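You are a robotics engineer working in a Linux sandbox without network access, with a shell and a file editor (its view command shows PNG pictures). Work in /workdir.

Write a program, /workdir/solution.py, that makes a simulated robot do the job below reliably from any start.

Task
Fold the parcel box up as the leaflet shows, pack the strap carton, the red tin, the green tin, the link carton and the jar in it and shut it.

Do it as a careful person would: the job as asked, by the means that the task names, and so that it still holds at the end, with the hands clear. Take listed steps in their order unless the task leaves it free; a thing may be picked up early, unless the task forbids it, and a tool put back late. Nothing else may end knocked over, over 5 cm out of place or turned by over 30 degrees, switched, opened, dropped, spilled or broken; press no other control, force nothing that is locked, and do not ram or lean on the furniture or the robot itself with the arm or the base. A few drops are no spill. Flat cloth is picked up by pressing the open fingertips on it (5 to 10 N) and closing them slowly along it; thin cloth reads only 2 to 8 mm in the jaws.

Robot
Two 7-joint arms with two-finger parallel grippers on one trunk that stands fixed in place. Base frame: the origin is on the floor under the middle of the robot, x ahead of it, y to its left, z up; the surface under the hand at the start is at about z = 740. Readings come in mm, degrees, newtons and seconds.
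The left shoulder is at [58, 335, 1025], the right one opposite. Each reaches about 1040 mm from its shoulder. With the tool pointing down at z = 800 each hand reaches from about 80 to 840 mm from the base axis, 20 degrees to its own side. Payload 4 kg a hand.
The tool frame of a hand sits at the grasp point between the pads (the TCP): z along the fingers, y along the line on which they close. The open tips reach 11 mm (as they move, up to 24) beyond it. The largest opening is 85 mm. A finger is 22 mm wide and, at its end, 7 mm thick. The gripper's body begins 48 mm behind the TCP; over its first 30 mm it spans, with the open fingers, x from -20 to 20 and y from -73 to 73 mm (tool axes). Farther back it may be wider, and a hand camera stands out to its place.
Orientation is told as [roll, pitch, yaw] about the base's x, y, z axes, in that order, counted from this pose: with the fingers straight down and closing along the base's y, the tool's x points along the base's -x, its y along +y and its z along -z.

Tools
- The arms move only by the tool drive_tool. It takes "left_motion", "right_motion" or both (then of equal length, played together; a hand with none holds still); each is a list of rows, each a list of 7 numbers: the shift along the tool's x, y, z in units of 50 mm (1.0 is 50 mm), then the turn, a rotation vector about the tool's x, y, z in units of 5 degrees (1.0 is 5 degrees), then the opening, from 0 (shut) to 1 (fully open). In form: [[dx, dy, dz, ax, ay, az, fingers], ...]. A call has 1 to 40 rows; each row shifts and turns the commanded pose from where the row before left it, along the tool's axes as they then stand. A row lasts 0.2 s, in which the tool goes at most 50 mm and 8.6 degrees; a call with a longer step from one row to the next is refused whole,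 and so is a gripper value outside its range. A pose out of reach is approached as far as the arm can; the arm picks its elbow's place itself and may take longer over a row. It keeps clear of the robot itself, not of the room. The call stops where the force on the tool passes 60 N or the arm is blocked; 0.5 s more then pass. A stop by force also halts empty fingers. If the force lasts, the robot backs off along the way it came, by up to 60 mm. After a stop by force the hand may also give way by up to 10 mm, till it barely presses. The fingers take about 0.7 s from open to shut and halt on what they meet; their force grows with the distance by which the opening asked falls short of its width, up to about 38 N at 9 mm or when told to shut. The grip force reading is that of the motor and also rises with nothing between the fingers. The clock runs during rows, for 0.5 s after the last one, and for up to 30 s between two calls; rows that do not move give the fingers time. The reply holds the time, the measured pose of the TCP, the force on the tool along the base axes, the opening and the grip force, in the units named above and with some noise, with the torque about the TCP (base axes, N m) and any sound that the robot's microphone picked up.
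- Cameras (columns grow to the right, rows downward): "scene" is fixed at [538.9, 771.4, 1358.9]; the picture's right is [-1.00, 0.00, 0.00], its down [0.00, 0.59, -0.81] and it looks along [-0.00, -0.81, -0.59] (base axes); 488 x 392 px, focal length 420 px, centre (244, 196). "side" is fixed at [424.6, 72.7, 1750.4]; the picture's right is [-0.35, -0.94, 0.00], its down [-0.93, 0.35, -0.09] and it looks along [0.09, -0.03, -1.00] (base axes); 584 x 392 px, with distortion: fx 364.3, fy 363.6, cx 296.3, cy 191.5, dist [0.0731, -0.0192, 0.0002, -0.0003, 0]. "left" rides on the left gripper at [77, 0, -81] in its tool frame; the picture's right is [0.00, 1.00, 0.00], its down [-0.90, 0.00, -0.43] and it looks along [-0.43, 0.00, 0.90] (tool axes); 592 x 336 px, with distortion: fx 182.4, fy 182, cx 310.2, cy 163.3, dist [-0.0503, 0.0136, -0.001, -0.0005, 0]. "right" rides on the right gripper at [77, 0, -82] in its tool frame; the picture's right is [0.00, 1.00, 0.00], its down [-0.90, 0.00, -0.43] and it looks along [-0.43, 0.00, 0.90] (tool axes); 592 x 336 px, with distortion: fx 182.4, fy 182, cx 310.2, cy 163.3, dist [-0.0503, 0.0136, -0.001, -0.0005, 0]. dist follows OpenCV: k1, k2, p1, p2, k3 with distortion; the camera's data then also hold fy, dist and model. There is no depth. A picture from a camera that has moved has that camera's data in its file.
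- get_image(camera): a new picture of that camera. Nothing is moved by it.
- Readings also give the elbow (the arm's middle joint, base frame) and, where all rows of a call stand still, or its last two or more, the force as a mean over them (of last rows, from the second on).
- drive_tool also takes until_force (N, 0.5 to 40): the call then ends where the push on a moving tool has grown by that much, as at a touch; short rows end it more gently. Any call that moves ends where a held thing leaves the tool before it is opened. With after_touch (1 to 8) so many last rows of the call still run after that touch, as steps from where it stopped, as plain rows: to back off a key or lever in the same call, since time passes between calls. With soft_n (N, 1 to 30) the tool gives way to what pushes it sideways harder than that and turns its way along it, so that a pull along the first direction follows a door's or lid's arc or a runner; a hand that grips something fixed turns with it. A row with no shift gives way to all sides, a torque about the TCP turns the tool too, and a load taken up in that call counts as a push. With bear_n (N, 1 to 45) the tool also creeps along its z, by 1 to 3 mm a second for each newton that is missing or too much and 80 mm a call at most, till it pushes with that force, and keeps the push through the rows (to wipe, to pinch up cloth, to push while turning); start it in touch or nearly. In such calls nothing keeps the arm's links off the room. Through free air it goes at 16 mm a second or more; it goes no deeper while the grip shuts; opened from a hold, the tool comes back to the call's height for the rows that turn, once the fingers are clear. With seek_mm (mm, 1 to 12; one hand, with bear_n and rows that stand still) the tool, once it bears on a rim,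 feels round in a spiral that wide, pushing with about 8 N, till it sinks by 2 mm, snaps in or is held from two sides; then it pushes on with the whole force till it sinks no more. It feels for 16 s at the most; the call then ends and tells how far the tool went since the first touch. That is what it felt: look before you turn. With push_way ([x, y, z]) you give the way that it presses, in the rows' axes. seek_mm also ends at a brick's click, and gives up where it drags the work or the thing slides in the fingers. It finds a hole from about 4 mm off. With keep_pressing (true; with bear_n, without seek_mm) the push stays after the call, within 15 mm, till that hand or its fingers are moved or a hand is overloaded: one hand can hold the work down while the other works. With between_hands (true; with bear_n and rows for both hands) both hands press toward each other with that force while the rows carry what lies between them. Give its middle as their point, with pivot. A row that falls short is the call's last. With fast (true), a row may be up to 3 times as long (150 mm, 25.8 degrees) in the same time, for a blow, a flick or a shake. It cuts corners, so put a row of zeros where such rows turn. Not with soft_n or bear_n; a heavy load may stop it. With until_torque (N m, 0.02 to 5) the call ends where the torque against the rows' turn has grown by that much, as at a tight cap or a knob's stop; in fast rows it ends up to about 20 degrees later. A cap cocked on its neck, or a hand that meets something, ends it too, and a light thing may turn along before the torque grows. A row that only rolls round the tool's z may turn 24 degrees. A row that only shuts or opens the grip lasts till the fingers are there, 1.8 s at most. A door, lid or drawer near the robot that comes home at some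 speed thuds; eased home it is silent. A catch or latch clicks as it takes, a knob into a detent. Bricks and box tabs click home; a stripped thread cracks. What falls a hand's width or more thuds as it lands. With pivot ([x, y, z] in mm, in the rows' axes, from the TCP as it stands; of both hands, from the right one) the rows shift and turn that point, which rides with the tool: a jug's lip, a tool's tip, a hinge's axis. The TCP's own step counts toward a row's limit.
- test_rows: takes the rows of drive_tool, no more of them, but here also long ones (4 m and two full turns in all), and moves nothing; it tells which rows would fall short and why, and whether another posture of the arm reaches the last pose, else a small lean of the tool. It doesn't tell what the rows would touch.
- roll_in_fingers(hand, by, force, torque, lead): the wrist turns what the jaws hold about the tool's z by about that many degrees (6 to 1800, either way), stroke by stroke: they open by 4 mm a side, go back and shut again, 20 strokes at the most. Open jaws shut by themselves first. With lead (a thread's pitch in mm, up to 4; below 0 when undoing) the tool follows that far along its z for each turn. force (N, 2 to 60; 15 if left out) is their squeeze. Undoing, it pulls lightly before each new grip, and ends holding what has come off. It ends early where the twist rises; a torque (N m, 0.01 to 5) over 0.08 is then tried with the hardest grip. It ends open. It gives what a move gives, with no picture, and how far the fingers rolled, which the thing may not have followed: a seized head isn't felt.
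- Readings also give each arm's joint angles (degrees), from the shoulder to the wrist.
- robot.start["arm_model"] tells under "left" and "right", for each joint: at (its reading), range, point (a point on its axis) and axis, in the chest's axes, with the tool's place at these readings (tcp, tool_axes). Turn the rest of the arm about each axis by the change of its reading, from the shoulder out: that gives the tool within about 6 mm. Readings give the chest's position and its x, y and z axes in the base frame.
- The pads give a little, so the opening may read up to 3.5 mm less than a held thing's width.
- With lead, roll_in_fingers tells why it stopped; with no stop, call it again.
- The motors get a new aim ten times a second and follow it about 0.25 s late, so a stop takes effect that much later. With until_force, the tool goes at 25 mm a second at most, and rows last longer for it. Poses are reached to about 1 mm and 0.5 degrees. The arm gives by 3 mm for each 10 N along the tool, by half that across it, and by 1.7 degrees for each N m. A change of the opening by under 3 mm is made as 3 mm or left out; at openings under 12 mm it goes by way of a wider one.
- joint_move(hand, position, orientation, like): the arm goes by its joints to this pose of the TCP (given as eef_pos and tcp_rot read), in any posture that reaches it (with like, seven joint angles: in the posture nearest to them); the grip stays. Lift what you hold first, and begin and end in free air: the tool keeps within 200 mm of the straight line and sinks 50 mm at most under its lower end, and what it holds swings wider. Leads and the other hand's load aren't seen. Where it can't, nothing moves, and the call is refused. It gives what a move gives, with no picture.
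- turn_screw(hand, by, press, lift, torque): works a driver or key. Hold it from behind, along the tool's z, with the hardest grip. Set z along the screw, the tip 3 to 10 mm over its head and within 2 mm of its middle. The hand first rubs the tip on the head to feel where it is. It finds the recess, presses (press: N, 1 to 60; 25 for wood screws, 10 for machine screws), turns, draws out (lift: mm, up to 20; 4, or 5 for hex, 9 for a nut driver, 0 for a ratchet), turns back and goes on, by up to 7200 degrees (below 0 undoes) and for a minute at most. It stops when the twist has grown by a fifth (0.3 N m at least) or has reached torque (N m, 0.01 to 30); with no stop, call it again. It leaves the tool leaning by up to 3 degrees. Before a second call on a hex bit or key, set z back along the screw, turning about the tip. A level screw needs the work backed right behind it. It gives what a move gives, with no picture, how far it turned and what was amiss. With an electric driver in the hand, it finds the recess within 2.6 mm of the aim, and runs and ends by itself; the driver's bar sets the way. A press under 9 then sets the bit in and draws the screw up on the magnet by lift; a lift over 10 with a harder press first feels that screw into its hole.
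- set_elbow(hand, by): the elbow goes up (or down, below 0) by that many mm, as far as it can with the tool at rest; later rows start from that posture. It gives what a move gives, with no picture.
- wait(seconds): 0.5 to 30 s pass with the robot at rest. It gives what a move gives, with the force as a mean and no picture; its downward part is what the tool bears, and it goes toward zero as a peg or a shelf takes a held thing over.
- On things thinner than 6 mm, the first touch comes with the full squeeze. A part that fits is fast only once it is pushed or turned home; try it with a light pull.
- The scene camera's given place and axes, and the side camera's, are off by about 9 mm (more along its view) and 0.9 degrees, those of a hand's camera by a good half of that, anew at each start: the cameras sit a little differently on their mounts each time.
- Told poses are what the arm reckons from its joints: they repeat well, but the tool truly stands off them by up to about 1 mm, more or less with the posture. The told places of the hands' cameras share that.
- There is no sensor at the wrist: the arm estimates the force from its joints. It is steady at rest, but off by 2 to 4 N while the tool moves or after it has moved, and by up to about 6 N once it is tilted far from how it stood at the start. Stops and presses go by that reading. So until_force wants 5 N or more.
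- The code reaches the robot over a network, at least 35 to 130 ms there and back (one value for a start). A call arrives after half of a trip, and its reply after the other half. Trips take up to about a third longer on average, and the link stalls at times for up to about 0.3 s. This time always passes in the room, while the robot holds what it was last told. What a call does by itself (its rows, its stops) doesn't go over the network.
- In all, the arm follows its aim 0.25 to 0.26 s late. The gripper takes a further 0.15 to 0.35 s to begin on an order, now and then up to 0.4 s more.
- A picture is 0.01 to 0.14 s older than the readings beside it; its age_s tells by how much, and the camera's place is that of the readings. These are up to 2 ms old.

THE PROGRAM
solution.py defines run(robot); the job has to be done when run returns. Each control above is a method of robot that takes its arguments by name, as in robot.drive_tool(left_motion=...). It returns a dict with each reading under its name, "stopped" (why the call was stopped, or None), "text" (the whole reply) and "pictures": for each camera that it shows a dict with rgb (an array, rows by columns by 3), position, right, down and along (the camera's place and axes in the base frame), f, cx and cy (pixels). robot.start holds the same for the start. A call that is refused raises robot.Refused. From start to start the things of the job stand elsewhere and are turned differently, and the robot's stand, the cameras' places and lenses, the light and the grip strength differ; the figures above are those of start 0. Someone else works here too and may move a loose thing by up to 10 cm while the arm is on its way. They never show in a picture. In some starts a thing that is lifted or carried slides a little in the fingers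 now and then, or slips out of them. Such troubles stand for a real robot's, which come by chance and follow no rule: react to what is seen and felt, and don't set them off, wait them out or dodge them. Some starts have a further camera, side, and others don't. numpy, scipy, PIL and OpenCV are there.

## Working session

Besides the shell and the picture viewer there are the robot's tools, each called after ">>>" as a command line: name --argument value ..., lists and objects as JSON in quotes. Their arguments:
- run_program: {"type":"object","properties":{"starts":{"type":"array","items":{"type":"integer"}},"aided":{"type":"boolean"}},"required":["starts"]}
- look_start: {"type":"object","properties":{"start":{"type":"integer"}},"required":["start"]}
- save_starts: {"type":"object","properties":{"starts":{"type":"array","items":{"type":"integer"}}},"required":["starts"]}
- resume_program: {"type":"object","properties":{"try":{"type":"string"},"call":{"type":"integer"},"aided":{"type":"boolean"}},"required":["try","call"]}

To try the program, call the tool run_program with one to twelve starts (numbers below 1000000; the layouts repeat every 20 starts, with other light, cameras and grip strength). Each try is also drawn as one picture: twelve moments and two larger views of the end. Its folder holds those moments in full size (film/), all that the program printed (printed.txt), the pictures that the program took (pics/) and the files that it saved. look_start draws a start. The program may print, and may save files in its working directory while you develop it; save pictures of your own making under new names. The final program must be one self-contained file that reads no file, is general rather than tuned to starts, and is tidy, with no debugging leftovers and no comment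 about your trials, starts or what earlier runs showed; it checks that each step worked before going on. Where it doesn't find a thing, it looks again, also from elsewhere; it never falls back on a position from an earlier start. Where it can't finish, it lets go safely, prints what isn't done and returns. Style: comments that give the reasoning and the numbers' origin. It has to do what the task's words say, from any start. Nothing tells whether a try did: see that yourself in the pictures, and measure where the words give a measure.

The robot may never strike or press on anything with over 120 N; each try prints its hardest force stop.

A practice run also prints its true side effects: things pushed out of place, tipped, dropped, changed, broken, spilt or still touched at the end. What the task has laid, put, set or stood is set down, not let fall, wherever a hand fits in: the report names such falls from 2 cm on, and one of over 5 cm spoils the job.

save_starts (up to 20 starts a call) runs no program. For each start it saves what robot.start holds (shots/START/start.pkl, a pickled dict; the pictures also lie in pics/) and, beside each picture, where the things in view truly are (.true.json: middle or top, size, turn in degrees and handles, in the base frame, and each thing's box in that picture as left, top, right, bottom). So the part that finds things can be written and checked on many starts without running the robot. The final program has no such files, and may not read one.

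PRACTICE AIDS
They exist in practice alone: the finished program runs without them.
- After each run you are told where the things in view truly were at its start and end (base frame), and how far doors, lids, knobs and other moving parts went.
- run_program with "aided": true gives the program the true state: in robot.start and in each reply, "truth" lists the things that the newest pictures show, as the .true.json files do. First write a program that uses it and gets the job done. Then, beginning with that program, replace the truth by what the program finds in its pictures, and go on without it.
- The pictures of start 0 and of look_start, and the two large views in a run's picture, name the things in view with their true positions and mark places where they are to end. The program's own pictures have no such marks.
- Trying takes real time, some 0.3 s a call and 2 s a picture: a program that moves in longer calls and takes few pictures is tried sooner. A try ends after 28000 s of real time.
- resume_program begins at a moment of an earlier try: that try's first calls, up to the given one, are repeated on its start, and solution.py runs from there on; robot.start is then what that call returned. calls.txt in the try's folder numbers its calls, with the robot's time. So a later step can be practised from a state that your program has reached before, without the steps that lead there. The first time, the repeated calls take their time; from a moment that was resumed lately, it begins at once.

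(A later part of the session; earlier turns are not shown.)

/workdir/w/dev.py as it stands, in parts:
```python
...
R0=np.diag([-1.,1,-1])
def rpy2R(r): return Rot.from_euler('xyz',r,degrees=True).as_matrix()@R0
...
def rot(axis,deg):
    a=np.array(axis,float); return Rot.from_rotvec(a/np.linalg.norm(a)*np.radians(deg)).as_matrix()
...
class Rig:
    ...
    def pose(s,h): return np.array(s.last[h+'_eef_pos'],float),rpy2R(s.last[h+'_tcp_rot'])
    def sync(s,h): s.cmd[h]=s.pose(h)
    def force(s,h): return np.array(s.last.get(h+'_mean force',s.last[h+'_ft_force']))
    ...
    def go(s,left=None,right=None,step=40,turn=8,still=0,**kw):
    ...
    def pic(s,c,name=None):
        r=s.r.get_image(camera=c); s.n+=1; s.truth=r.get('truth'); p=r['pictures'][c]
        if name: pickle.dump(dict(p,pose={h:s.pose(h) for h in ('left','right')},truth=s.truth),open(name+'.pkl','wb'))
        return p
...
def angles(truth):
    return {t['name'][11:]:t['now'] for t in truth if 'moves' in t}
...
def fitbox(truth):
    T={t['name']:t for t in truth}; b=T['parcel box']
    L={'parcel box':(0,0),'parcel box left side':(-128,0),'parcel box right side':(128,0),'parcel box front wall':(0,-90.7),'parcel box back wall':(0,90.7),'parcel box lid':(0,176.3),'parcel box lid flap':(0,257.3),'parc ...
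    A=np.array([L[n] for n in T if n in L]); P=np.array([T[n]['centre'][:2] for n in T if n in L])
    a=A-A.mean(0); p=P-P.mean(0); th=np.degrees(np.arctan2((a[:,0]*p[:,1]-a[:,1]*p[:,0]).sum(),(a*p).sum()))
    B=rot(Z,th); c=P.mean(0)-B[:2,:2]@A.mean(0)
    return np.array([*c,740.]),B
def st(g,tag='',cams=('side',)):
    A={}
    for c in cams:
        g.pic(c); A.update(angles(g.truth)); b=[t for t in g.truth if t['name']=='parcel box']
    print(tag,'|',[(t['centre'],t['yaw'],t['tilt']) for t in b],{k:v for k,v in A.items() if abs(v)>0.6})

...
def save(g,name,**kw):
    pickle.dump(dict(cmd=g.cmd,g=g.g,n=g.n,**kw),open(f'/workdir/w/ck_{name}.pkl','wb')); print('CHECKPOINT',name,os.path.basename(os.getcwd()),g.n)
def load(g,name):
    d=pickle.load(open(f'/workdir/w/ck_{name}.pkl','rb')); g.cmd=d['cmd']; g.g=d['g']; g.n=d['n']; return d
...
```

>>> resume_program --try "runs/009_start17" --call 55 --aided true

```text
start 17: the program ran to its end; ended at 115 s after 17 calls; force stops 0; side effects: post is still touched; picture: runs/010_start17/film.png
truly, at the start (base frame, mm): parcel box middle [428.0, 11.0, 741.0], turned -94.0 degrees; strap carton middle [389.0, 269.0, 749.0], turned -45.0 degrees; parcel box inside top [430.0, 10.0, 743.0], turned -94.0 degrees; red tin middle [250.0, 263.0, 752.0], turned -135.0 degrees; green tin middle [291.0, -189.0, 752.0], turned 27.0 degrees; link carton middle [473.0, -269.0, 749.0], turned -45.0 degrees; jar middle [443.0, -204.0, 754.0], turned -139.0 degrees; parcel box right back ear middle [510.0, -123.0, 741.0], turned to 0.0 degrees (shut 90.0, open 0.0); parcel box left back ear middle [526.0, 132.0, 741.0], turned to 0.0 degrees (shut 90.0, open 0.0); parcel box right side middle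 [420.0, -117.0, 741.0], turned to 0.0 degrees (shut 90.0, open 0.0); parcel box left side middle [436.0, 138.0, 741.0], turned to 0.0 degrees (shut 90.0, open 0.0); parcel box right lid wing middle [599.0, -119.0, 741.0], turned to 0.0 degrees (shut 90.0, open 0.0); parcel box left lid wing middle [614.0, 117.0, 741.0], turned to 0.0 degrees (shut 90.0, open 0.0); parcel box right front ear middle [327.0, -111.0, 741.0], turned to -0.0 degrees (shut 90.0, open 0.0); parcel box left front ear middle [344.0, 144.0, 741.0], turned to -0.0 degrees (shut 90.0, open 0.0); parcel box back wall middle [519.0, 5.0, 741.0], turned to -0.0 degrees (shut 90.0, open 0.0)
truly, at the end (base frame, mm): parcel box middle [429.0, 10.0, 741.0], turned -94.0 degrees; strap carton middle [389.0, 269.0, 749.0], turned -45.0 degrees; parcel box inside top [431.0, 10.0, 743.0], turned -94.0 degrees; red tin middle [250.0, 263.0, 752.0], turned -135.0 degrees; green tin middle [291.0, -189.0, 752.0], turned 27.0 degrees; parcel box left side middle [436.0, 115.0, 763.0], turned to 94.0 degrees (shut 90.0, open 0.0); parcel box left front ear middle [352.0, 138.0, 764.0], turned to -41.6 degrees (shut 90.0, open 0.0); parcel box left back ear middle [521.0, 125.0, 764.0], turned to -41.6 degrees (shut 90.0, open 0.0); parcel box right side middle [421.0, -118.0, 742.0], turned to 0.1 degrees (shut 90.0, open 0.0); parcel box front wall middle [339.0, 16.0, 742.0], turned to 0.0 degrees (shut 90.0, open 0.0); parcel box back wall middle [520.0, 4.0, 741.0], turned to 0.2 degrees (shut 90.0, open 0.0); parcel box wall top middle [314.0, 18.0, 742.0], turned to -0.0 degrees (shut 90.0, open 0.0); parcel box right back ear middle [511.0, -124.0, 742.0], turned to 0.1 degrees (shut 90.0, open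 0.0); parcel box right front ear middle [328.0, -112.0, 742.0], turned to 0.0 degrees (shut 90.0, open 0.0); parcel box inner wall middle [290.0, 19.0, 742.0], turned to -0.0 degrees (shut 90.0, open 0.0); parcel box lid middle [605.0, -2.0, 742.0], turned to -0.1 degrees (shut 90.0, open 0.0)
truly, parts that move: parcel box right back ear turns from 90 (shut) to 0 (open) degrees: 0 at the start, 0 to 0.1 on the way, 0.1 at the end; parcel box left back ear turns from 90 (shut) to 0 (open) degrees: 0 at the start, -78.9 to 0.1 on the way, -41.6 at the end; parcel box right side turns from 90 (shut) to 0 (open) degrees: 0 at the start, 0 to 0.1 on the way, 0.1 at the end; parcel box left side turns from 90 (shut) to 0 (open) degrees: 0 at the start, 0 to 160.9 on the way, 94 at the end; parcel box right lid wing turns from 90 (shut) to 0 (open) degrees: 0 at the start, 0 to 0 on the way, 0 at the end; parcel box left lid wing turns from 90 (shut) to 0 (open) degrees: 0 at the start, 0 to 0 on the way, 0 at the end; parcel box right front ear turns from 90 (shut) to 0 (open) degrees: -0 at the start, -0 to -0 on the way, 0 at the end; parcel box left front ear turns from 90 (shut) to 0 (open) degrees: -0 at the start, -78.9 to -0 on the way, -41.6 at the end
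-95 [-98.4  -0.1  46.1] F [-6.  -0.3  0.3]  | [([429.0, 10.0, 741.0], -94.0, 0)] {'left side': 134.9, 'left front ear': -1.1, 'left back ear': -1.1}
-90 [-96.4   0.1  43.9] F [-11.   -3.    5.4]  | [([429.0, 10.0, 741.0], -94.0, 0)] {'left side': 140.7, 'left front ear': -12.7, 'left back ear': -12.7}
-86 [-94.5  -0.2  41.8] F [-15.2  -3.7   9.7]  | [([429.0, 10.0, 741.0], -94.0, 0)] {'left side': 146.3, 'left front ear': -27.2, 'left back ear': -27.2}
-84 [-92.9  -0.   39.4] F [-16.2  -3.9  12.5]  | [([429.0, 10.0, 741.0], -94.0, 0)] {'left side': 152.5, 'left front ear': -48.8, 'left back ear': -48.7}
-83 [-91.3  -0.1  36.1] F [-13.4  -4.6  11.7]  | [([429.0, 10.0, 741.0], -94.0, 0)] {'left side': 159.4, 'left front ear': -73.7, 'left back ear': -73.7}
-82 [-91.   -0.2  35.6] F [-15.   -6.2  17.2]  | [([429.0, 10.0, 741.0], -94.0, 0)] {'left side': 160.5, 'left front ear': -77.4, 'left back ear': -77.4}
-82 [-90.9  -0.1  35.4] F [-15.7  -7.1  21.4]  | [([429.0, 10.0, 741.0], -94.0, 0)] {'left side': 160.9, 'left front ear': -78.9, 'left back ear': -78.9}
rel [-140.4   -0.3   54.6] F [ 0.9 -1.5  0. ]  | [([429.0, 10.0, 741.0], -94.0, 0)] {'left side': 94.0, 'left front ear': -41.6, 'left back ear': -41.6}
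end | [([429.0, 10.0, 741.0], -94.0, 0)] {'left side': 94.0, 'left front ear': -41.6, 'left back ear': -41.6}
```

```bash
cd /workdir; cat > solution.py <<'E'
import sys; sys.path.insert(0,'/workdir/w')
from dev import *
def run(robot):
    g=Rig(robot)
    c,B=fitbox(pickle.load(open('/workdir/w/truth17.pkl','rb')))
    P=lambda x,y,z: c+B@[x,y,z]
    L=lambda: B.T@(g.pose('left')[0]-c)
    RL=B@R0
    def say(t): print(t,L(),'F',B.T@g.force('left'),end=' '); st(g,'',('left',))
    def cyc(x,z,w):
        g.go(left=[(P(x,0,z),RL)],step=10,still=1); say('in')
        if w: robot.wait(seconds=w); say(f'held {w}')
        g.go(left=[(P(-140,0,50),RL)],step=10,still=1); say('out')
    cyc(-95,48,0); cyc(-95,48,0); cyc(-95,48,5);  cyc(-95,48,30); cyc(-95,48,30)
    robot.wait(seconds=30); say('later')
E
```

```text
(no output)
```

>>> resume_program --try "runs/009_start17" --call 55 --aided true

```text
start 17: the program ran to its end; ended at 215 s after 28 calls; force stops 0; side effects: post is still touched; picture: runs/011_start17/film.png
truly, at the start (base frame, mm): parcel box middle [428.0, 11.0, 741.0], turned -94.0 degrees; strap carton middle [389.0, 269.0, 749.0], turned -45.0 degrees; parcel box inside top [430.0, 10.0, 743.0], turned -94.0 degrees; red tin middle [250.0, 263.0, 752.0], turned -135.0 degrees; green tin middle [291.0, -189.0, 752.0], turned 27.0 degrees; link carton middle [473.0, -269.0, 749.0], turned -45.0 degrees; jar middle [443.0, -204.0, 754.0], turned -139.0 degrees; parcel box right back ear middle [510.0, -123.0, 741.0], turned to 0.0 degrees (shut 90.0, open 0.0); parcel box left back ear middle [526.0, 132.0, 741.0], turned to 0.0 degrees (shut 90.0, open 0.0); parcel box right side middle [420.0, -117.0, 741.0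], turned to 0.0 degrees (shut 90.0, open 0.0); parcel box left side middle [436.0, 138.0, 741.0], turned to 0.0 degrees (shut 90.0, open 0.0); parcel box right lid wing middle [599.0, -119.0, 741.0], turned to 0.0 degrees (shut 90.0, open 0.0); parcel box left lid wing middle [614.0, 117.0, 741.0], turned to 0.0 degrees (shut 90.0, open 0.0); parcel box right front ear middle [327.0, -111.0, 741.0], turned to -0.0 degrees (shut 90.0, open 0.0); parcel box left front ear middle [344.0, 144.0, 741.0], turned to -0.0 degrees (shut 90.0, open 0.0); parcel box back wall middle [519.0, 5.0, 741.0], turned to -0.0 degrees (shut 90.0, open 0.0)
truly, at the end (base frame, mm): parcel box middle [430.0, 11.0, 741.0], turned -94.0 degrees; strap carton middle [389.0, 269.0, 749.0], turned -45.0 degrees; parcel box inside top [432.0, 11.0, 743.0], turned -94.0 degrees; red tin middle [250.0, 263.0, 752.0], turned -135.0 degrees; green tin middle [291.0, -189.0, 752.0], turned 27.0 degrees; parcel box left side middle [437.0, 121.0, 763.0], turned to 80.2 degrees (shut 90.0, open 0.0); parcel box right side middle [422.0, -117.0, 742.0], turned to 0.2 degrees (shut 90.0, open 0.0); parcel box left front ear middle [345.0, 127.0, 763.0], turned to -1.2 degrees (shut 90.0, open 0.0); parcel box left back ear middle [527.0, 115.0, 762.0], turned to -1.2 degrees (shut 90.0, open 0.0); parcel box front wall middle [340.0, 17.0, 742.0], turned to 0.0 degrees (shut 90.0, open 0.0); parcel box back wall middle [521.0, 5.0, 741.0], turned to 0.1 degrees (shut 90.0, open 0.0); parcel box wall top middle [315.0, 18.0, 742.0], turned to -0.0 degrees (shut 90.0, open 0.0); parcel box right back ear middle [512.0, -123.0, 742.0], turned to 0.2 degrees (shut 90.0, open 0.0); parcel box right front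 ear middle [329.0, -111.0, 742.0], turned to 0.0 degrees (shut 90.0, open 0.0); parcel box inner wall middle [290.0, 20.0, 742.0], turned to -0.0 degrees (shut 90.0, open 0.0); parcel box lid middle [606.0, -1.0, 742.0], turned to -0.1 degrees (shut 90.0, open 0.0)
truly, parts that move: parcel box right back ear turns from 90 (shut) to 0 (open) degrees: 0 at the start, 0 to 0.2 on the way, 0.2 at the end; parcel box left back ear turns from 90 (shut) to 0 (open) degrees: 0 at the start, -1.2 to 0 on the way, -1.2 at the end; parcel box right side turns from 90 (shut) to 0 (open) degrees: 0 at the start, 0 to 0.2 on the way, 0.2 at the end; parcel box left side turns from 90 (shut) to 0 (open) degrees: 0 at the start, 0 to 134.8 on the way, 80.2 at the end; parcel box right lid wing turns from 90 (shut) to 0 (open) degrees: 0 at the start, 0 to 0 on the way, 0 at the end; parcel box left lid wing turns from 90 (shut) to 0 (open) degrees: 0 at the start, 0 to 0 on the way, 0 at the end; parcel box right front ear turns from 90 (shut) to 0 (open) degrees: -0 at the start, -0 to -0 on the way, 0 at the end; parcel box left front ear turns from 90 (shut) to 0 (open) degrees: -0 at the start, -1.2 to -0 on the way, -1.2 at the end
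in [-97.6  -0.   47.3] F [-4.5 -3.   3.2]  | [([429.0, 10.0, 741.0], -94.0, 0)] {'left side': 134.5}
out [-140.     0.6   49.6] F [ 1.5 -1.1  0.1]  | [([429.0, 10.0, 741.0], -94.0, 0)] {'left side': 73.4}
in [-97.2   0.4  47.8] F [-3.8 -0.8  0.7]  | [([429.0, 10.0, 741.0], -94.0, 0)] {'left side': 134.5, 'left back ear': -0.7, 'left front ear': -0.8}
out [-140.2    0.3   49.4] F [ 0.9 -1.4  0.7]  | [([429.0, 10.0, 741.0], -94.0, 0)] {'left side': 75.3, 'left back ear': -0.7, 'left front ear': -0.8}
in [-97.3   0.1  47.5] F [-4.9 -3.   1.7]  | [([429.0, 10.0, 741.0], -94.0, 0)] {'left side': 134.6, 'left front ear': -0.8, 'left back ear': -0.7}
held 5 [-97.3   0.1  47.5] F [-4.9 -3.   1.7]  | [([429.0, 10.0, 741.0], -94.0, 0)] {'left side': 134.6, 'left front ear': -0.9, 'left back ear': -0.8}
out [-140.6    0.1   49.4] F [ 0.9 -2.8  0.7]  | [([429.0, 10.0, 741.0], -94.0, 0)] {'left side': 79.6, 'left front ear': -0.9, 'left back ear': -0.8}
in [-97.3   0.5  47.5] F [-4.4 -0.8  2.4]  | [([429.0, 10.0, 741.0], -94.0, 0)] {'left side': 134.6, 'left back ear': -0.8, 'left front ear': -0.9}
held 30 [-97.3   0.5  47.5] F [-4.4 -0.8  2.4]  | [([430.0, 10.0, 741.0], -94.0, 0)] {'left side': 134.6, 'left back ear': -0.9, 'left front ear': -0.9}
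out [-140.3   -0.2   49.3] F [1.2 0.2 0.3]  | [([430.0, 10.0, 741.0], -94.0, 0)] {'left side': 80.1, 'left front ear': -0.9, 'left back ear': -0.9}
in [-97.2   0.1  47.6] F [-4.6 -0.4  1.5]  | [([430.0, 10.0, 741.0], -94.0, 0)] {'left side': 134.8, 'left front ear': -1.2, 'left back ear': -1.1}
held 30 [-97.2   0.1  47.6] F [-4.6 -0.4  1.5]  | [([430.0, 10.0, 741.0], -94.0, 0)] {'left side': 134.8, 'left front ear': -1.2, 'left back ear': -1.2}
out [-140.3   -0.2   49.4] F [-1.3 -0.8  1.3]  | [([430.0, 10.0, 741.0], -94.0, 0)] {'left side': 80.2, 'left front ear': -1.2, 'left back ear': -1.2}
later [-140.3   -0.2   49.4] F [-1.3 -0.8  1.3]  | [([430.0, 11.0, 741.0], -94.0, 0)] {'left side': 80.2, 'left front ear': -1.2, 'left back ear': -1.2}
```

```bash
cd /workdir; cat >> w/dev.py <<'E'

def project(p,P):
    d=np.asarray(P,float)-p['position']; z=d@p['along']; x=d@p['right']/z; y=d@p['down']/z
    if 'dist' in p:
        k1,k2,p1,p2,k3=p['dist']; r=x*x+y*y; f=1+r*(k1+r*(k2+r*k3))
        x,y=x*f+2*p1*x*y+p2*(r+2*x*x),y*f+p1*(r+2*y*y)+2*p2*x*y
    return np.stack([p['f']*x+p['cx'],p.get('fy',p['f'])*y+p['cy']],-1)
E
cat > solution.py <<'E'
import sys; sys.path.insert(0,'/workdir/w')
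from dev import *
def run(robot):
    g=Rig(robot)
    c,B=fitbox(robot.start['truth']); pickle.dump((c,B),open('pose.pkl','wb'))
    g.go(right=[([450,-400,1000],None)])
    i=0
    for bx,by,z,yaw,t in ((0,-110,75,90,20),(-70,-110,60,90,20),(70,-110,60,90,20),(-70,-20,60,90,15),(70,-20,60,90,15),(-70,110,60,90,10),(70,110,60,90,0),(-70,200,60,90,0),(70,200,60,90,-10),(0,230,75,90,-5),(0,0,140,180,20),(0,50,140,270,0),(0,50,140,360,0),(-60,-100,60,270,0),(60,-100,60,270,0),(-60,100,60,270,0),(60,100,60,270,0),(-60,220,70,270,10),(60,220,70,270,20)):
        R=B@rot(Z,yaw)@rpy2R([0,t,0])
        cam=c+B@[bx,by,z+90]
        p=cam-R@[77,0,-81]
        g.go(left=[(p,R)],still=2); g.sync('left'); g.pic('left',f'v{i}'); i+=1
E
```

```text
(no output)
```

>>> run_program --starts '[18]' --aided true

```text
start 18: the program ran to its end; ended at 44 s after 39 calls; force stops 0; side effects: none; picture: runs/012_start18/film.png
truly, at the start (base frame, mm): parcel box middle [413.0, 12.0, 741.0], turned -94.0 degrees; strap carton middle [520.0, 236.0, 749.0], turned 150.0 degrees; parcel box inside top [415.0, 12.0, 743.0], turned -94.0 degrees; red tin middle [411.0, 252.0, 752.0], turned 150.0 degrees; green tin middle [400.0, -180.0, 752.0], turned -93.0 degrees; link carton middle [390.0, -287.0, 749.0], turned -56.0 degrees; jar middle [548.0, -195.0, 754.0], turned 113.0 degrees; parcel box right back ear middle [493.0, -123.0, 741.0], turned to 0.0 degrees (shut 90.0, open 0.0); parcel box left back ear middle [513.0, 132.0, 741.0], turned to 0.0 degrees (shut 90.0, open 0.0); parcel box right side middle [404.0, -116.0, 741.0], turned to 0.0 degrees (shut 90.0, open 0.0); parcel box right lid wing middle [583.0, -120.0, 741.0], turned to 0.0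 degrees (shut 90.0, open 0.0); parcel box left lid wing middle [601.0, 116.0, 741.0], turned to 0.0 degrees (shut 90.0, open 0.0); parcel box left side middle [423.0, 140.0, 741.0], turned to 0.0 degrees (shut 90.0, open 0.0); parcel box back wall middle [504.0, 5.0, 741.0], turned to -0.0 degrees (shut 90.0, open 0.0); parcel box lid middle [589.0, -2.0, 741.0], turned to -0.0 degrees (shut 90.0, open 0.0); parcel box right front ear middle [311.0, -108.0, 741.0], turned to -0.0 degrees (shut 90.0, open 0.0)
truly, at the end (base frame, mm): parcel box middle [413.0, 12.0, 741.0], turned -94.0 degrees; strap carton middle [520.0, 236.0, 749.0], turned 150.0 degrees; parcel box inside top [415.0, 12.0, 743.0], turned -94.0 degrees; red tin middle [411.0, 252.0, 752.0], turned 150.0 degrees; green tin middle [400.0, -180.0, 752.0], turned -93.0 degrees; link carton middle [390.0, -287.0, 749.0], turned -56.0 degrees; jar middle [548.0, -195.0, 754.0], turned 113.0 degrees; parcel box right lid wing middle [583.0, -120.0, 741.0], turned to 0.0 degrees (shut 90.0, open 0.0); parcel box lid middle [589.0, -2.0, 741.0], turned to -0.0 degrees (shut 90.0, open 0.0); parcel box lid flap middle [670.0, -8.0, 741.0], turned to 0.0 degrees (shut 90.0, open 0.0); parcel box back wall middle [504.0, 5.0, 741.0], turned to -0.0 degrees (shut 90.0, open 0.0); parcel box right back ear middle [493.0, -123.0, 741.0], turned to 0.0 degrees (shut 90.0, open 0.0); parcel box left lid wing middle [601.0, 116.0, 741.0], turned to 0.0 degrees (shut 90.0, open 0.0); parcel box right side middle [404.0, -116.0, 741.0], turned to 0.0 degrees (shut 90.0, open 0.0); parcel box left back ear middle [513.0, 132.0, 741.0], turned to 0.0 degrees (shut 90.0, open 0.0); parcel box left side middle [423.0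, 140.0, 741.0], turned to 0.0 degrees (shut 90.0, open 0.0)
truly, parts that move: parcel box right back ear turns from 90 (shut) to 0 (open) degrees: 0 at the start, 0 to 0 on the way, 0 at the end; parcel box left back ear turns from 90 (shut) to 0 (open) degrees: 0 at the start, 0 to 0 on the way, 0 at the end; parcel box right side turns from 90 (shut) to 0 (open) degrees: 0 at the start, 0 to 0 on the way, 0 at the end; parcel box right lid wing turns from 90 (shut) to 0 (open) degrees: 0 at the start, 0 to 0 on the way, 0 at the end; parcel box left lid wing turns from 90 (shut) to 0 (open) degrees: 0 at the start, 0 to 0 on the way, 0 at the end; parcel box left side turns from 90 (shut) to 0 (open) degrees: 0 at the start, 0 to 0 on the way, 0 at the end; parcel box back wall turns from 90 (shut) to 0 (open) degrees: -0 at the start, -0 to -0 on the way, -0 at the end; parcel box lid turns from 90 (shut) to 0 (open) degrees: -0 at the start, -0 to -0 on the way, -0 at the end
```

```bash
cd /workdir; cat > w/rect.py <<'E'
import sys; sys.path.insert(0,'/workdir/w')
from dev import *
import cv2
from scipy.optimize import least_squares
from scipy import ndimage as ni
d='/workdir/runs/012_start18/'
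c,B=pickle.load(open(d+'pose.pkl','rb'))
V=[pickle.load(open(d+f'v{i}.pkl','rb')) for i in range(19)]
mx=np.max([v['rgb'].max(2) for v in V],0)
grip=ni.binary_dilation(ni.binary_closing(mx<135,iterations=2),iterations=6)
cv2.imwrite('w/grip.png',(grip*255).astype('uint8'))
def adj(v,q):
    R=v['pose']['left'][1]; M=R@Rot.from_rotvec(np.radians(q[3:6])).as_matrix()@R.T
    return dict(v,position=v['position']+R@q[:3],right=M@v['right'],down=M@v['down'],along=M@v['along'])
def grid(s):
    xs=np.arange(-170,170,s); ys=np.arange(-180,295,s); gx,gy=np.meshgrid(xs,ys)
    return c+np.stack([gx,gy,np.full_like(gx,3.)],-1)@B.T
def warp(v,im,G):
    uv=project(v,G).astype('float32'); ok=cv2.remap((~grip).astype('float32'),uv[...,0],uv[...,1],cv2.INTER_LINEAR)>0.99
    dd=G-v['position']; ok&=(dd@v['along'])/np.linalg.norm(dd,axis=-1)>0.55
    return np.stack([ni.map_coordinates(im[...,k],[uv[...,1],uv[...,0]],order=1) for k in range(im.shape[2])],-1),ok
G=grid(1.); q=np.zeros(6)
for sig in (4,2,1):
    F=[]
    for v in V:
        a=v['rgb'].astype('float32')+5; F.append(cv2.GaussianBlur(np.clip((a[...,0]-a[...,2])/(a[...,0]+a[...,2]),-0.05,0.15),(0,0),sig)[...,None])
    W=[warp(adj(v,q),f,G) for v,f in zip(V,F)]; O=np.array([w[1] for w in W]); A=np.array([w[0][...,0] for w in W])
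    m=(A*O).sum(0)/np.maximum(O.sum(0),1); sel=(ni.maximum_filter(m,9)-ni.minimum_filter(m,9)>0.08)&(O.sum(0)>1); sel[:45]=False
    Gs=G[sel][None,::2]; Os=O[:,sel][:,::2]
    def res(q):
        A=np.array([warp(adj(v,q),f,Gs)[0][0,:,0] for v,f in zip(V,F)]); m=(A*Os).sum(0)/Os.sum(0)
        return (A-m)[Os]
    r=least_squares(res,q+1e-3,diff_step=None,x_scale=1,loss='soft_l1',f_scale=0.02,jac=lambda q:np.stack([(res(q+e*.05)-res(q-e*.05))/.1 for e in np.eye(6)],1),max_nfev=10); q=r.x; print(np.round(q,2).tolist(),r.cost)
G=grid(0.25); S=0; N=0
for v in V:
    v2=adj(v,q); a,ok=warp(v2,v['rgb'].astype('float32'),G); dd=G-v2['position']; w=ok*(abs(dd[...,2])/np.linalg.norm(dd,axis=-1))**40/np.linalg.norm(dd,axis=-1)**2*1e6
    S=S+a*w[...,None]; N=N+w
im=(S/np.maximum(N,1e-20)[...,None]).astype('uint8'); np.save('w/ortho.npy',im); pickle.dump(q,open('w/q18.pkl','wb'))
cv2.imwrite('w/a.png',cv2.resize(im[::-1,:,::-1],None,fx=.6,fy=.6,interpolation=cv2.INTER_AREA))
E
time python3 w/rect.py
```

```text
[-0.56, 0.43, 0.29, -0.28, -0.78, 0.0] 11.456404299805241
[-4.59, 4.67, 2.25, 0.41, -0.25, 0.41] 2.5567936327634295
[-4.59, 4.68, 2.2, 0.42, -0.26, 0.41] 3.3201869510953506/workdir/w/rect.py:19: RuntimeWarning: overflow encountered in cast
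  uv=project(v,G).astype('float32'); ok=cv2.remap((~grip).astype('float32'),uv[...,0],uv[...,1],cv2.INTER_LINEAR)>0.99

real	0m18.383s
user	0m15.887s
sys	0m1.592s
```

View /workdir/w/a.png

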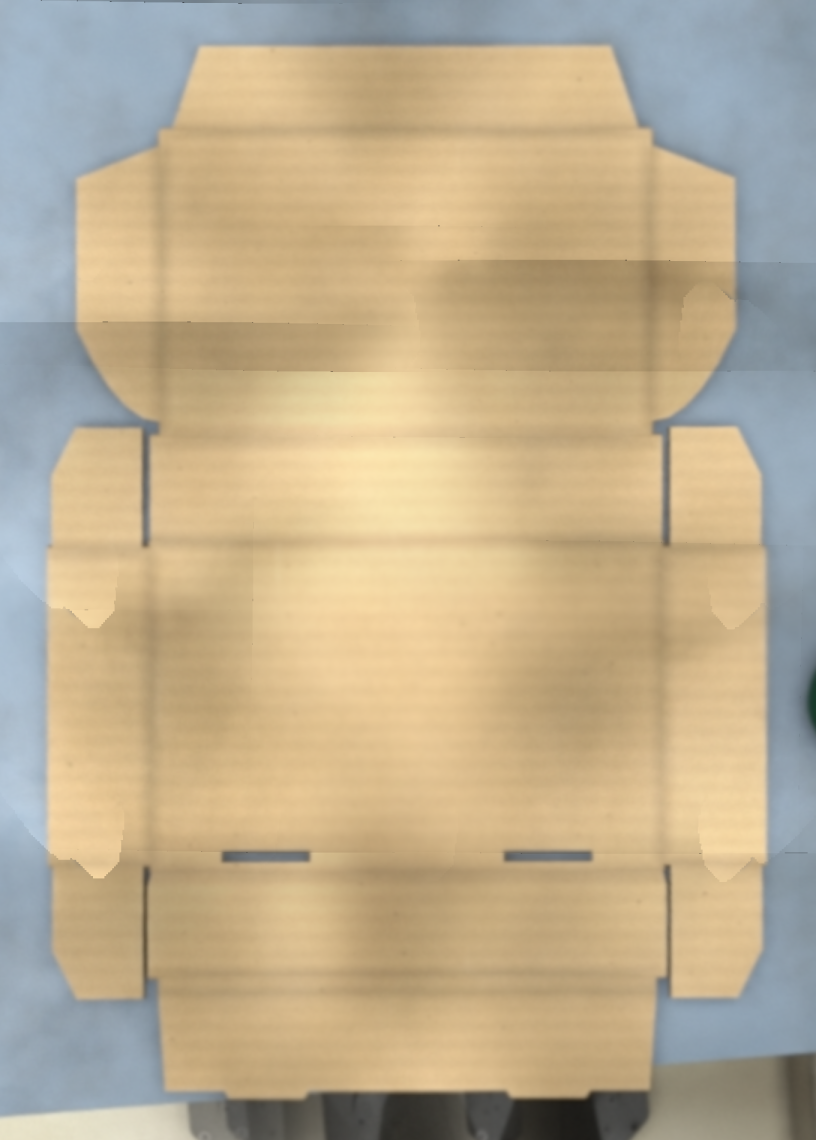

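```bash
cd /workdir; cat > w/outl.py <<'E'
import numpy as np,cv2
from scipy import ndimage as ni
im=np.load('w/ortho.npy').astype('float32')
def edge(p,n,L=4,w=3):
    "bright->dark edge along n from p"
    n=np.array(n,float); n/=np.linalg.norm(n); t=np.array([-n[1],n[0]]); s=np.arange(-L,L,.05)
    P=np.array(p)+s[:,None,None]*n+np.linspace(-w,w,9)[None,:,None]*t
    v=ni.map_coordinates(im[...,0]-0.6*im[...,2],[(P[...,1]+180)*4,(P[...,0]+170)*4],order=1).mean(1)
    g=-ni.gaussian_filter1d(v,6,order=1); return np.array(p)+s[g.argmax()]*n
np.set_printoptions(precision=1,suppress=True,linewidth=200)
for name,p,n,*k in [('side',(149.5,0),(1,0)),('side',(149.5,50),(1,0)),('side',(149.5,-50),(1,0)),('fear out',(148,-85),(1,0)),('bear out',(148,80),(1,0)),('fear in',(109.5,-90),(-1,0),2),('bear in',(109.5,90),(-1,0),2),('fwall',(107.5,-90),(1,0),2),('bwall',(106.5,90),(1,0),2),('fear tip',(125,-121),(0,-1)),('bear tip',(125,117),(0,1)),('inner',(103.5,-125),(1,0)),('inner',(101,-155),(1,0)),('inner end',(20,-160),(0,-1)),('inner end',(90,-160),(0,-1)),('tab',(58,-163),(0,-1)),('slot up',(58,-60),(0,-1),2.5),('slot lo',(58,-64),(0,1),2.5),('slot in',(40,-62),(1,0),3,.7),('slot out',(77,-62),(-1,0),3,.7),('wing',(137,190),(1,0)),('flap',(50,276),(0,1)),('lid end',(100,241),(0,1),3,1),('lid side',(103,237),(1,0),3,1),('lid side',(103,116),(1,0),3,1),('wall top end',(105,-112),(0,-1),4,.7),('bw end',(104.5,114),(0,1),3,.5)]:
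    a=edge(p,n,*k); b=edge((-p[0],p[1]),(-n[0],n[1]),*k); print(name.ljust(12),a,b,(a+b*[-1,1])/2)
m=((im[...,0]-im[...,2])/(im[...,0]+im[...,2]+1)>0.06).astype('uint8'); m[:60]=0
cs,_=cv2.findContours(m,cv2.RETR_EXTERNAL,cv2.CHAIN_APPROX_NONE); c=max(cs,key=len)
p=cv2.approxPolyDP(c,2.5,True)[:,0]/4-[170,180]; print(p[p[:,0]>0].tolist()); print(p[p[:,0]<0].tolist())
# creases
for x in (30,-30):
    v=ni.gaussian_filter1d(im[:,int((x+170)*4)-60:int((x+170)*4)+60,0].mean(1),3); v=v-ni.gaussian_filter1d(v,24); i=[k for k in range(1,len(v)-1) if v[k]<v[k-1] and v[k]<v[k+1] and v[k]<-3]; print([k/4-180 for k in i])
E
python3 w/outl.py
```

```text
side         [149.2   0. ] [-150.4    0. ] [149.8   0. ]
side         [149.1  50. ] [-150.6   50. ] [149.9  50. ]
side         [149.3 -50. ] [-150.2  -50. ] [149.8 -50. ]
fear out     [147.6 -85. ] [-148.4  -85. ] [148. -85.]
bear out     [147.2  80. ] [-148.6   80. ] [147.9  80. ]
fear in      [109.7 -90. ] [-110.5  -90. ] [110.1 -90. ]
bear in      [109.  90.] [-110.8   90. ] [109.9  90. ]
fwall        [107.6 -90. ] [-108.7  -90. ] [108.1 -90. ]
bwall        [105.9  90. ] [-107.7   90. ] [106.8  90. ]
fear tip     [ 125.  -120.8] [-125.  -121.5] [ 125.  -121.1]
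bear tip     [125. 117.] [-125.   116.6] [125.  116.8]
inner        [ 103. -125.] [-103.9 -125. ] [ 103.5 -125. ]
inner        [ 100.8 -155. ] [-101.6 -155. ] [ 101.2 -155. ]
inner end    [  20.  -160.1] [ -20.  -160.1] [  20.  -160.1]
inner end    [  90.  -159.7] [ -90.  -159.9] [  90.  -159.8]
tab          [  58.  -162.9] [ -58.  -163.1] [  58. -163.]
slot up      [ 58.  -59.7] [-58.  -60.1] [ 58.  -59.9]
slot lo      [ 58. -64.] [-58.  -64.4] [ 58.  -64.2]
slot in      [ 39.9 -62. ] [-41. -62.] [ 40.5 -62. ]
slot out     [ 76.7 -62. ] [-77.7 -62. ] [ 77.2 -62. ]
wing         [136.2 190. ] [-138.3  190. ] [137.2 190. ]
flap         [ 50.  275.9] [-50.  275.6] [ 50.  275.8]
lid end      [100.  241.3] [-100.   241.3] [100.  241.3]
lid side     [101.8 237. ] [-104.1  237. ] [102.9 237. ]
lid side     [101.8 116. ] [-103.9  116. ] [102.8 116. ]
wall top end [ 105.  -112.3] [-105. -113.] [ 105.  -112.7]
bw end       [104.5 113.8] [-104.5  113.7] [104.5 113.8]
[[83.25, 275.75], [85.75, 272.5], [95.25, 244.25], [96.75, 242.25], [100.25, 241.5], [101.5, 240.25], [102.5, 234.75], [133.5, 222.0], [136.0, 219.75], [136.5, 158.0], [129.5, 143.5], [122.25, 132.75], [113.5, 124.0], [108.5, 120.75], [103.25, 119.25], [102.25, 118.0], [102.25, 115.25], [105.5, 113.5], [106.25, 111.75], [106.5, 70.75], [107.5, 70.0], [108.25, 71.5], [108.5, 116.0], [110.25, 117.25], [134.25, 117.25], [136.75, 116.75], [146.75, 97.5], [147.0, 70.25], [149.0, 65.0], [149.5, -64.0], [147.5, -67.5], [147.5, -100.5], [138.25, -119.25], [136.75, -120.5], [110.75, -120.75], [109.0, -119.0], [108.5, -113.25], [106.0, -112.5], [104.0, -113.5], [101.75, -148.25], [103.75, -150.0], [140.25, -147.0], [169.75, -145.5], [169.75, -165.0], [99.25, -165.0], [99.5, -162.75], [97.25, -161.0], [78.25, -161.5], [75.5, -165.0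], [44.5, -165.0], [39.0, -161.25], [21.75, -162.25], [21.75, -165.0]]
[[-99.75, -159.75], [-101.25, -158.5], [-104.5, -114.5], [-105.5, -113.5], [-108.75, -113.25], [-109.75, -115.25], [-109.75, -119.5], [-111.5, -121.25], [-137.25, -121.5], [-139.0, -120.0], [-148.25, -100.5], [-148.0, -69.25], [-150.0, -63.75], [-150.25, 65.5], [-148.25, 69.0], [-148.5, 96.25], [-138.5, 116.0], [-135.5, 116.75], [-111.5, 116.5], [-110.25, 115.0], [-109.75, 110.75], [-110.0, 70.75], [-109.0, 69.5], [-107.75, 72.25], [-108.25, 112.0], [-104.0, 115.75], [-105.0, 119.0], [-110.0, 120.25], [-114.0, 122.75], [-124.5, 133.0], [-131.5, 143.75], [-138.0, 157.0], [-138.0, 219.5], [-135.5, 221.5], [-104.75, 234.25], [-103.5, 240.25], [-99.0, 241.75], [-97.5, 243.5], [-88.25, 271.75], [-86.25, 275.25], [-3.75, -165.0], [-4.5, -163.5], [-6.5, -164.0], [-7.0, -162.5], [-10.25, -161.5], [-34.0, -161.75], [-36.0, -162.75], [-35.5, -165.0], [-66.75, -165.0], [-74.75, -164.0], [-75.75, -161.75], [-78.0, -160.0]]
[-162.5, -118.5, -110.5, -68.75, -62.0, 70.0, 113.0, 141.75, 146.75, 170.5, 178.5, 185.0, 240.25, 277.75]
[-162.5, -118.5, -110.75, -69.25, -60.0, 69.25, 112.25, 141.25, 146.75, 158.25, 193.75, 199.75, 240.75, 277.75]
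```

```bash
cd /workdir; cat > w/ex.py <<'E'
from dev import *
sind=lambda a:np.sin(np.radians(a)); cosd=lambda a:np.cos(np.radians(a))
def tipr(g):
    # four-bar: 57 mm link, pad half-gap = 42.6 g
    y=42.6*g+9.6; return 24.1-(np.sqrt(66.6**2-9.6**2)-np.sqrt(66.6**2-y*y))*13.1/(np.sqrt(66.6**2-9.6**2)-np.sqrt(66.6**2-52.2**2))
SHORT={'left side':'Ls','right side':'Rs','left front ear':'Lf','left back ear':'Lb','right front ear':'Rf','right back ear':'Rb','front wall':'F','wall top':'T','inner wall':'I','back wall':'B','lid':'Lid','lid flap':'Flap','left lid wing':'Lw','right lid wing':'Rw'}
class Ex(Rig):
    def frame(s,c,B): s.c,s.B=c,B
    def W(s,p,R,g=0): 
        R=s.B@R; return (s.c+s.B@np.array(p,float)-R[:,2]*tipr(g),R,g)
    def tip(s,h):
        p,R=s.pose(h); return s.B.T@(p+R[:,2]*tipr(s.g[h])-s.c)
    def mv(s,h,*way,**kw): return s.go(**{h:[s.W(*w) for w in way]},**kw)
    def look(s,tag,h=None,cams=('scene',),only=None):
        A={}; b=None
        for c in cams:
            s.pic(c); A.update(angles(s.truth)); b=([t for t in s.truth if t['name']=='parcel box']+[b])[0]
        print(tag,*( [s.tip(h),'F',s.B.T@s.force(h),'g',s.last[h+'_finger_gap']] if h else []),'|',b and (s.B.T@(np.array(b['centre'])-s.c)).round(0),b and b['yaw'],b and b['tilt'],' '.join(f'{SHORT[k]}={v:.0f}' for k,v in A.items() if abs(v)>1 and (only is None or SHORT[k] in only)))
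    def wait(s,t): s.last=s.r.wait(seconds=t); s.n+=1
def ori(cam,tilt=0,lean=None):
    "tool down, camera toward box direction cam (deg), top leaning by tilt toward box direction lean"
    R=rot(Z,cam+180)@R0
    return R if not tilt else rot([-sind(lean),cosd(lean),0],tilt)@R
HAND={-1:'left',1:'right'}
def out(s): return 0 if s>0 else 180
def up(g,h,z=120):
    p,R=g.cmd[h]; g.go(**{h:[(np.array([p[0],p[1],740+z+24]),R)]})
def turn(g,h,p,R,gr=0):
    "go to a pose by the yaw winding that suits the hand"
    p,R,_=g.W(p,R,gr); p0,R1=g.cmd[h]
    def yaw(R):
        y=np.degrees(np.arctan2(R[1,1],R[0,1]))-90
        return (y+45)%360-45 if h=='left' else -((-y+45)%360-45)
    a,b=yaw(R1),yaw(R); n=int(abs(b-a)//90)+1
    T0=R1@(rot(Z,a)@R0).T; T1=R@(rot(Z,b)@R0).T; S=Slerp([0,1],Rot.from_matrix([T0,T1]))
    g.go(**{h:[(p0+(p-p0)*k/n,S(k/n).as_matrix()@rot(Z,a+(b-a)*k/n)@R0,gr) for k in range(1,n+1)]})
def hold(g,h,p,R,f,gr=0):
    p=np.array([*p,3.]); low=11*abs(R[2,0])+(7+42*gr)*abs(R[2,1])
    g.mv(h,(p+Z*70,R,gr),(p+Z*(low+4),R,gr)); g.mv(h,(p+Z*(low-f/3.0),R,gr),step=3,still=1)
def side(g,s,over=147):
    w,h=HAND[s],HAND[-s]
    RW=ori(out(s),1.5,out(-s)); RH=ori(out(s),25,out(-s))
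    turn(g,w,(s*170,0,120),RW); turn(g,h,(-s*45,0,120),RH,.6)
    hold(g,h,(-s*45,0),RH,40,.6)
    g.mv(w,((s*166,0,6),RW)); g.mv(w,((s*166,0,0.3),RW),step=3,still=1)
    g.mv(w,((s*148,0,0.3),RW),step=4,still=1); g.look('pre',w,())
    r=30.6
    g.mv(w,*[((s*(117.5+r*cosd(b)),0,.3+(r+5)*sind(b)+min(b/3,2)),RW) for b in range(4,49,4)],step=4)
    g.mv(w,((s*150,0,42),RW),((s*168,0,30),RW),((s*168,0,6),RW),step=12); g.look('lifted',w,(h,))
    g.mv(w,((s*158,0,8),RW),((s*148,0,19),RW),((s*133,0,25),RW),((s*110,0,26),RW),((s*97,0,24),RW),step=5)
    g.mv(w,((s*90,0,19),RW),((s*88,0,16),RW),step=3); g.wait(7); g.look('over',w,(h,))
    g.mv(w,((s*100,0,30),RW),((s*125,0,45),RW),step=8); g.look('rest',w,(h,))
def ear(g,s,e,over=150):
    w,h=HAND[s],HAND[-s]; RW=ori(out(s))
    def at(a,r=36,z=24):
        u=np.array([-s*sind(a),e*cosd(a)]); n=np.array([s*cosd(a),e*sind(a)])
        off=1.5+11*abs(n[0])+7*abs(n[1])
        corner=np.array([11*np.sign(n[0]+1e-9*s),7*np.sign(n[1]+1e-9*e)])
        return ((*(np.array([s*106.5,e*65.7])+u*r+n*off),z),RW)
    g.mv(w,((s*130,e*100,55),RW),((s*130,e*100,24),RW))
    for a0,a1 in ((0,45),(45,90),(90,120),(120,over)):
        g.mv(w,*[at(a) for a in np.linspace(a0,a1,5)],step=8); g.look(f'ear {a1}',w,(h,))
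    g.wait(6)
    g.mv(w,*[at(a) for a in np.linspace(over,70,6)],step=12); g.mv(w,at(70,z=55)); g.look('ear rest',w,(h,))
E
cat > solution.py <<'E'
import sys; sys.path.insert(0,'/workdir/w')
from ex import *
def run(robot):
    g=Ex(robot); g.frame(*fitbox(robot.start['truth']))
    side(g,-1); up(g,'left'); up(g,'right')
    side(g,1); save(g,'sides',c=g.c,B=g.B)
    ear(g,1,-1); ear(g,1,1); g.look('end',cams=('scene','side'))
E
```

```text
(no output)
```

>>> run_program --starts '[17]' --aided true

```text
start 17: the program ran to its end; ended at 119 s after 62 calls; force stops 0; side effects: post is still touched; picture: runs/013_start17/film.png
truly, at the start (base frame, mm): parcel box middle [428.0, 11.0, 741.0], turned -94.0 degrees; strap carton middle [389.0, 269.0, 749.0], turned -45.0 degrees; parcel box inside top [430.0, 10.0, 743.0], turned -94.0 degrees; red tin middle [250.0, 263.0, 752.0], turned -135.0 degrees; green tin middle [291.0, -189.0, 752.0], turned 27.0 degrees; link carton middle [473.0, -269.0, 749.0], turned -45.0 degrees; jar middle [443.0, -204.0, 754.0], turned -139.0 degrees; parcel box right back ear middle [510.0, -123.0, 741.0], turned to 0.0 degrees (shut 90.0, open 0.0); parcel box left back ear middle [526.0, 132.0, 741.0], turned to 0.0 degrees (shut 90.0, open 0.0); parcel box right side middle [420.0, -117.0, 741.0], turned to 0.0 degrees (shut 90.0, open 0.0); parcel box left side middle [436.0, 138.0, 741.0], turned to 0.0 degrees (shut 90.0, open 0.0); parcel box right lid wing middle [599.0, -119.0, 741.0], turned to 0.0 degrees (shut 90.0, open 0.0); parcel box left lid wing middle [614.0, 117.0, 741.0], turned to 0.0 degrees (shut 90.0, open 0.0); parcel box right front ear middle [327.0, -111.0,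 741.0], turned to -0.0 degrees (shut 90.0, open 0.0); parcel box left front ear middle [344.0, 144.0, 741.0], turned to -0.0 degrees (shut 90.0, open 0.0); parcel box back wall middle [519.0, 5.0, 741.0], turned to -0.0 degrees (shut 90.0, open 0.0)
truly, at the end (base frame, mm): parcel box middle [437.0, 13.0, 741.0], turned -94.0 degrees; strap carton middle [389.0, 269.0, 749.0], turned -45.0 degrees; parcel box inside top [438.0, 13.0, 743.0], turned -94.0 degrees; red tin middle [250.0, 263.0, 752.0], turned -135.0 degrees; green tin middle [243.0, -210.0, 752.0], turned 32.0 degrees; link carton middle [473.0, -269.0, 749.0], turned -45.0 degrees; jar middle [443.0, -204.0, 754.0], turned -139.0 degrees; parcel box right back ear middle [496.0, -78.0, 767.0], turned to 89.9 degrees (shut 90.0, open 0.0); parcel box left side middle [445.0, 140.0, 744.0], turned to 7.6 degrees (shut 90.0, open 0.0); parcel box right side middle [429.0, -97.0, 763.0], turned to 79.4 degrees (shut 90.0, open 0.0); parcel box front wall middle [346.0, 19.0, 742.0], turned to 0.0 degrees (shut 90.0, open 0.0); parcel box back wall middle [527.0, 7.0, 742.0], turned to 0.3 degrees (shut 90.0, open 0.0); parcel box left front ear middle [353.0, 146.0, 744.0], turned to -0.0 degrees (shut 90.0, open 0.0); parcel box left back ear middle [535.0, 134.0, 744.0], turned to 0.0 degrees (shut 90.0, open 0.0); parcel box wall top middle [321.0, 20.0, 742.0], turned to 1.3 degrees (shut 90.0, open 0.0); parcel box right lid wing middle [607.0, -117.0, 742.0], turned to -0.0 degrees (shut 90.0, open 0.0)
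truly, parts that move: parcel box right back ear turns from 90 (shut) to 0 (open) degrees: 0 at the start, -27 to 153.4 on the way, 89.9 at the end; parcel box left back ear turns from 90 (shut) to 0 (open) degrees: 0 at the start, 0 to 0.1 on the way, 0 at the end; parcel box right side turns from 90 (shut) to 0 (open) degrees: 0 at the start, 0 to 145.7 on the way, 79.4 at the end; parcel box left side turns from 90 (shut) to 0 (open) degrees: 0 at the start, 0 to 7.6 on the way, 7.6 at the end; parcel box right lid wing turns from 90 (shut) to 0 (open) degrees: 0 at the start, 0 to 0 on the way, -0 at the end; parcel box left lid wing turns from 90 (shut) to 0 (open) degrees: 0 at the start, 0 to 0 on the way, 0 at the end; parcel box right front ear turns from 90 (shut) to 0 (open) degrees: -0 at the start, -27 to 140.7 on the way, 80.8 at the end; parcel box left front ear turns from 90 (shut) to 0 (open) degrees: -0 at the start, -0 to -0 on the way, -0 at the end
pre [-159.7   -0.1    1.5] F [-18.5  -1.5   4.5] g 0.0 | None None None 
lifted [-167.2   -0.7    7.5] F [-1.4 -2.1 -0.5] g 0.0 | [ 1. -0.  1.] -94.0 0 Ls=8
over [-87.9   0.1  17.6] F [ 1.1 -1.8  0.5] g 0.0 | [ 1. -0.  1.] -94.0 0 Ls=8
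rest [-124.8    0.2   46.9] F [ 0.9 -0.2  0.1] g 0.0 | [ 1. -0.  1.] -94.0 0 Ls=8
  TXT ['stopped in row 3 (right hand): the held thing left the tool; the commanded pose is now the measured one']
  STOP stopped in row 3 (right hand): the held thing left the tool; the commanded pose is now the measured one
pre [160.3  -0.1   0.7] F [18.5 -2.2  6.1] g 0.0 | None None None 
lifted [168.5  -0.8   6.2] F [-0.3 -2.2  1.9] g 0.0 | [-1.  1.  1.] -94.0 0 Rs=19 Ls=8
over [93.5  0.2 18.8] F [11.1 -2.   8.7] g 0.0 | [-1.  1.  1.] -94.0 0 Rs=146 Ls=8 Rb=-27 Rf=-27
rest [125.2  -0.   46. ] F [ 1.  -1.4  0.7] g 0.0 | [-1.  1.  1.] -94.0 0 Rs=86 Ls=8 Rb=-12 Rf=-12
CHECKPOINT sides 013_start17 34
ear 45 [  94.  -103.4   24.3] F [ 7.5 -6.   3.5] g 0.0 | [-1.  1.  1.] -94.0 0 Rf=35 Ls=8 Rs=94
ear 90 [ 69.8 -74.5  24.1] F [ 1.2 -1.2  1.6] g 0.0 | [-6. 10.  1.] -94.0 0 Rf=84 Ls=8 Rs=90 T=1
ear 120 [ 68.8 -58.7  24.8] F [ 0.4 -2.3  1.3] g 0.0 | [-5. 10.  1.] -94.0 0 Rf=114 Ls=8 Rs=89 T=1
ear 150 [ 75.6 -41.9  24.5] F [ 0.7 -1.9  0.7] g 0.0 | [-5. 10.  1.] -94.0 0 Rf=140 Rs=81 Ls=8 T=1
ear rest [ 76.1 -89.5  55.5] F [-0.8  1.1  0. ] g 0.0 | [-4.  9.  1.] -94.0 0 Rf=81 Ls=8 T=1 Rs=80
ear 45 [ 91.3 100.9  25. ] F [ 3.2 -0.7  2.9] g 0.0 | [-4.  9.  1.] -94.0 0 Rb=56 Ls=8 Rs=92 T=1
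ear 90 [70.8 73.4 24.9] F [ 1.1 -0.5  1.9] g 0.0 | [-4.  9.  1.] -94.0 0 Rb=120 Rs=89 Ls=8 T=1
ear 120 [68.9 58.4 24.7] F [-0.1  0.1  2.4] g 0.0 | [-3.  9.  1.] -94.0 0 Rb=134 Rs=84 Ls=8 Rf=81 T=1
ear 150 [75.6 41.8 24.4] F [-0.1 -0.1  2.9] g 0.0 | [-3.  9.  1.] -94.0 0 Rb=153 Rs=80 Ls=8 Rf=81 T=1
ear rest [76.5 88.1 55.9] F [ 2.7  1.  -0.8] g 0.0 | [-3.  9.  1.] -94.0 0 Rb=90 Ls=8 Rs=79 T=1
end | [-3.  9.  1.] -94.0 0 Rb=90 Ls=8 Rs=79 T=1
```

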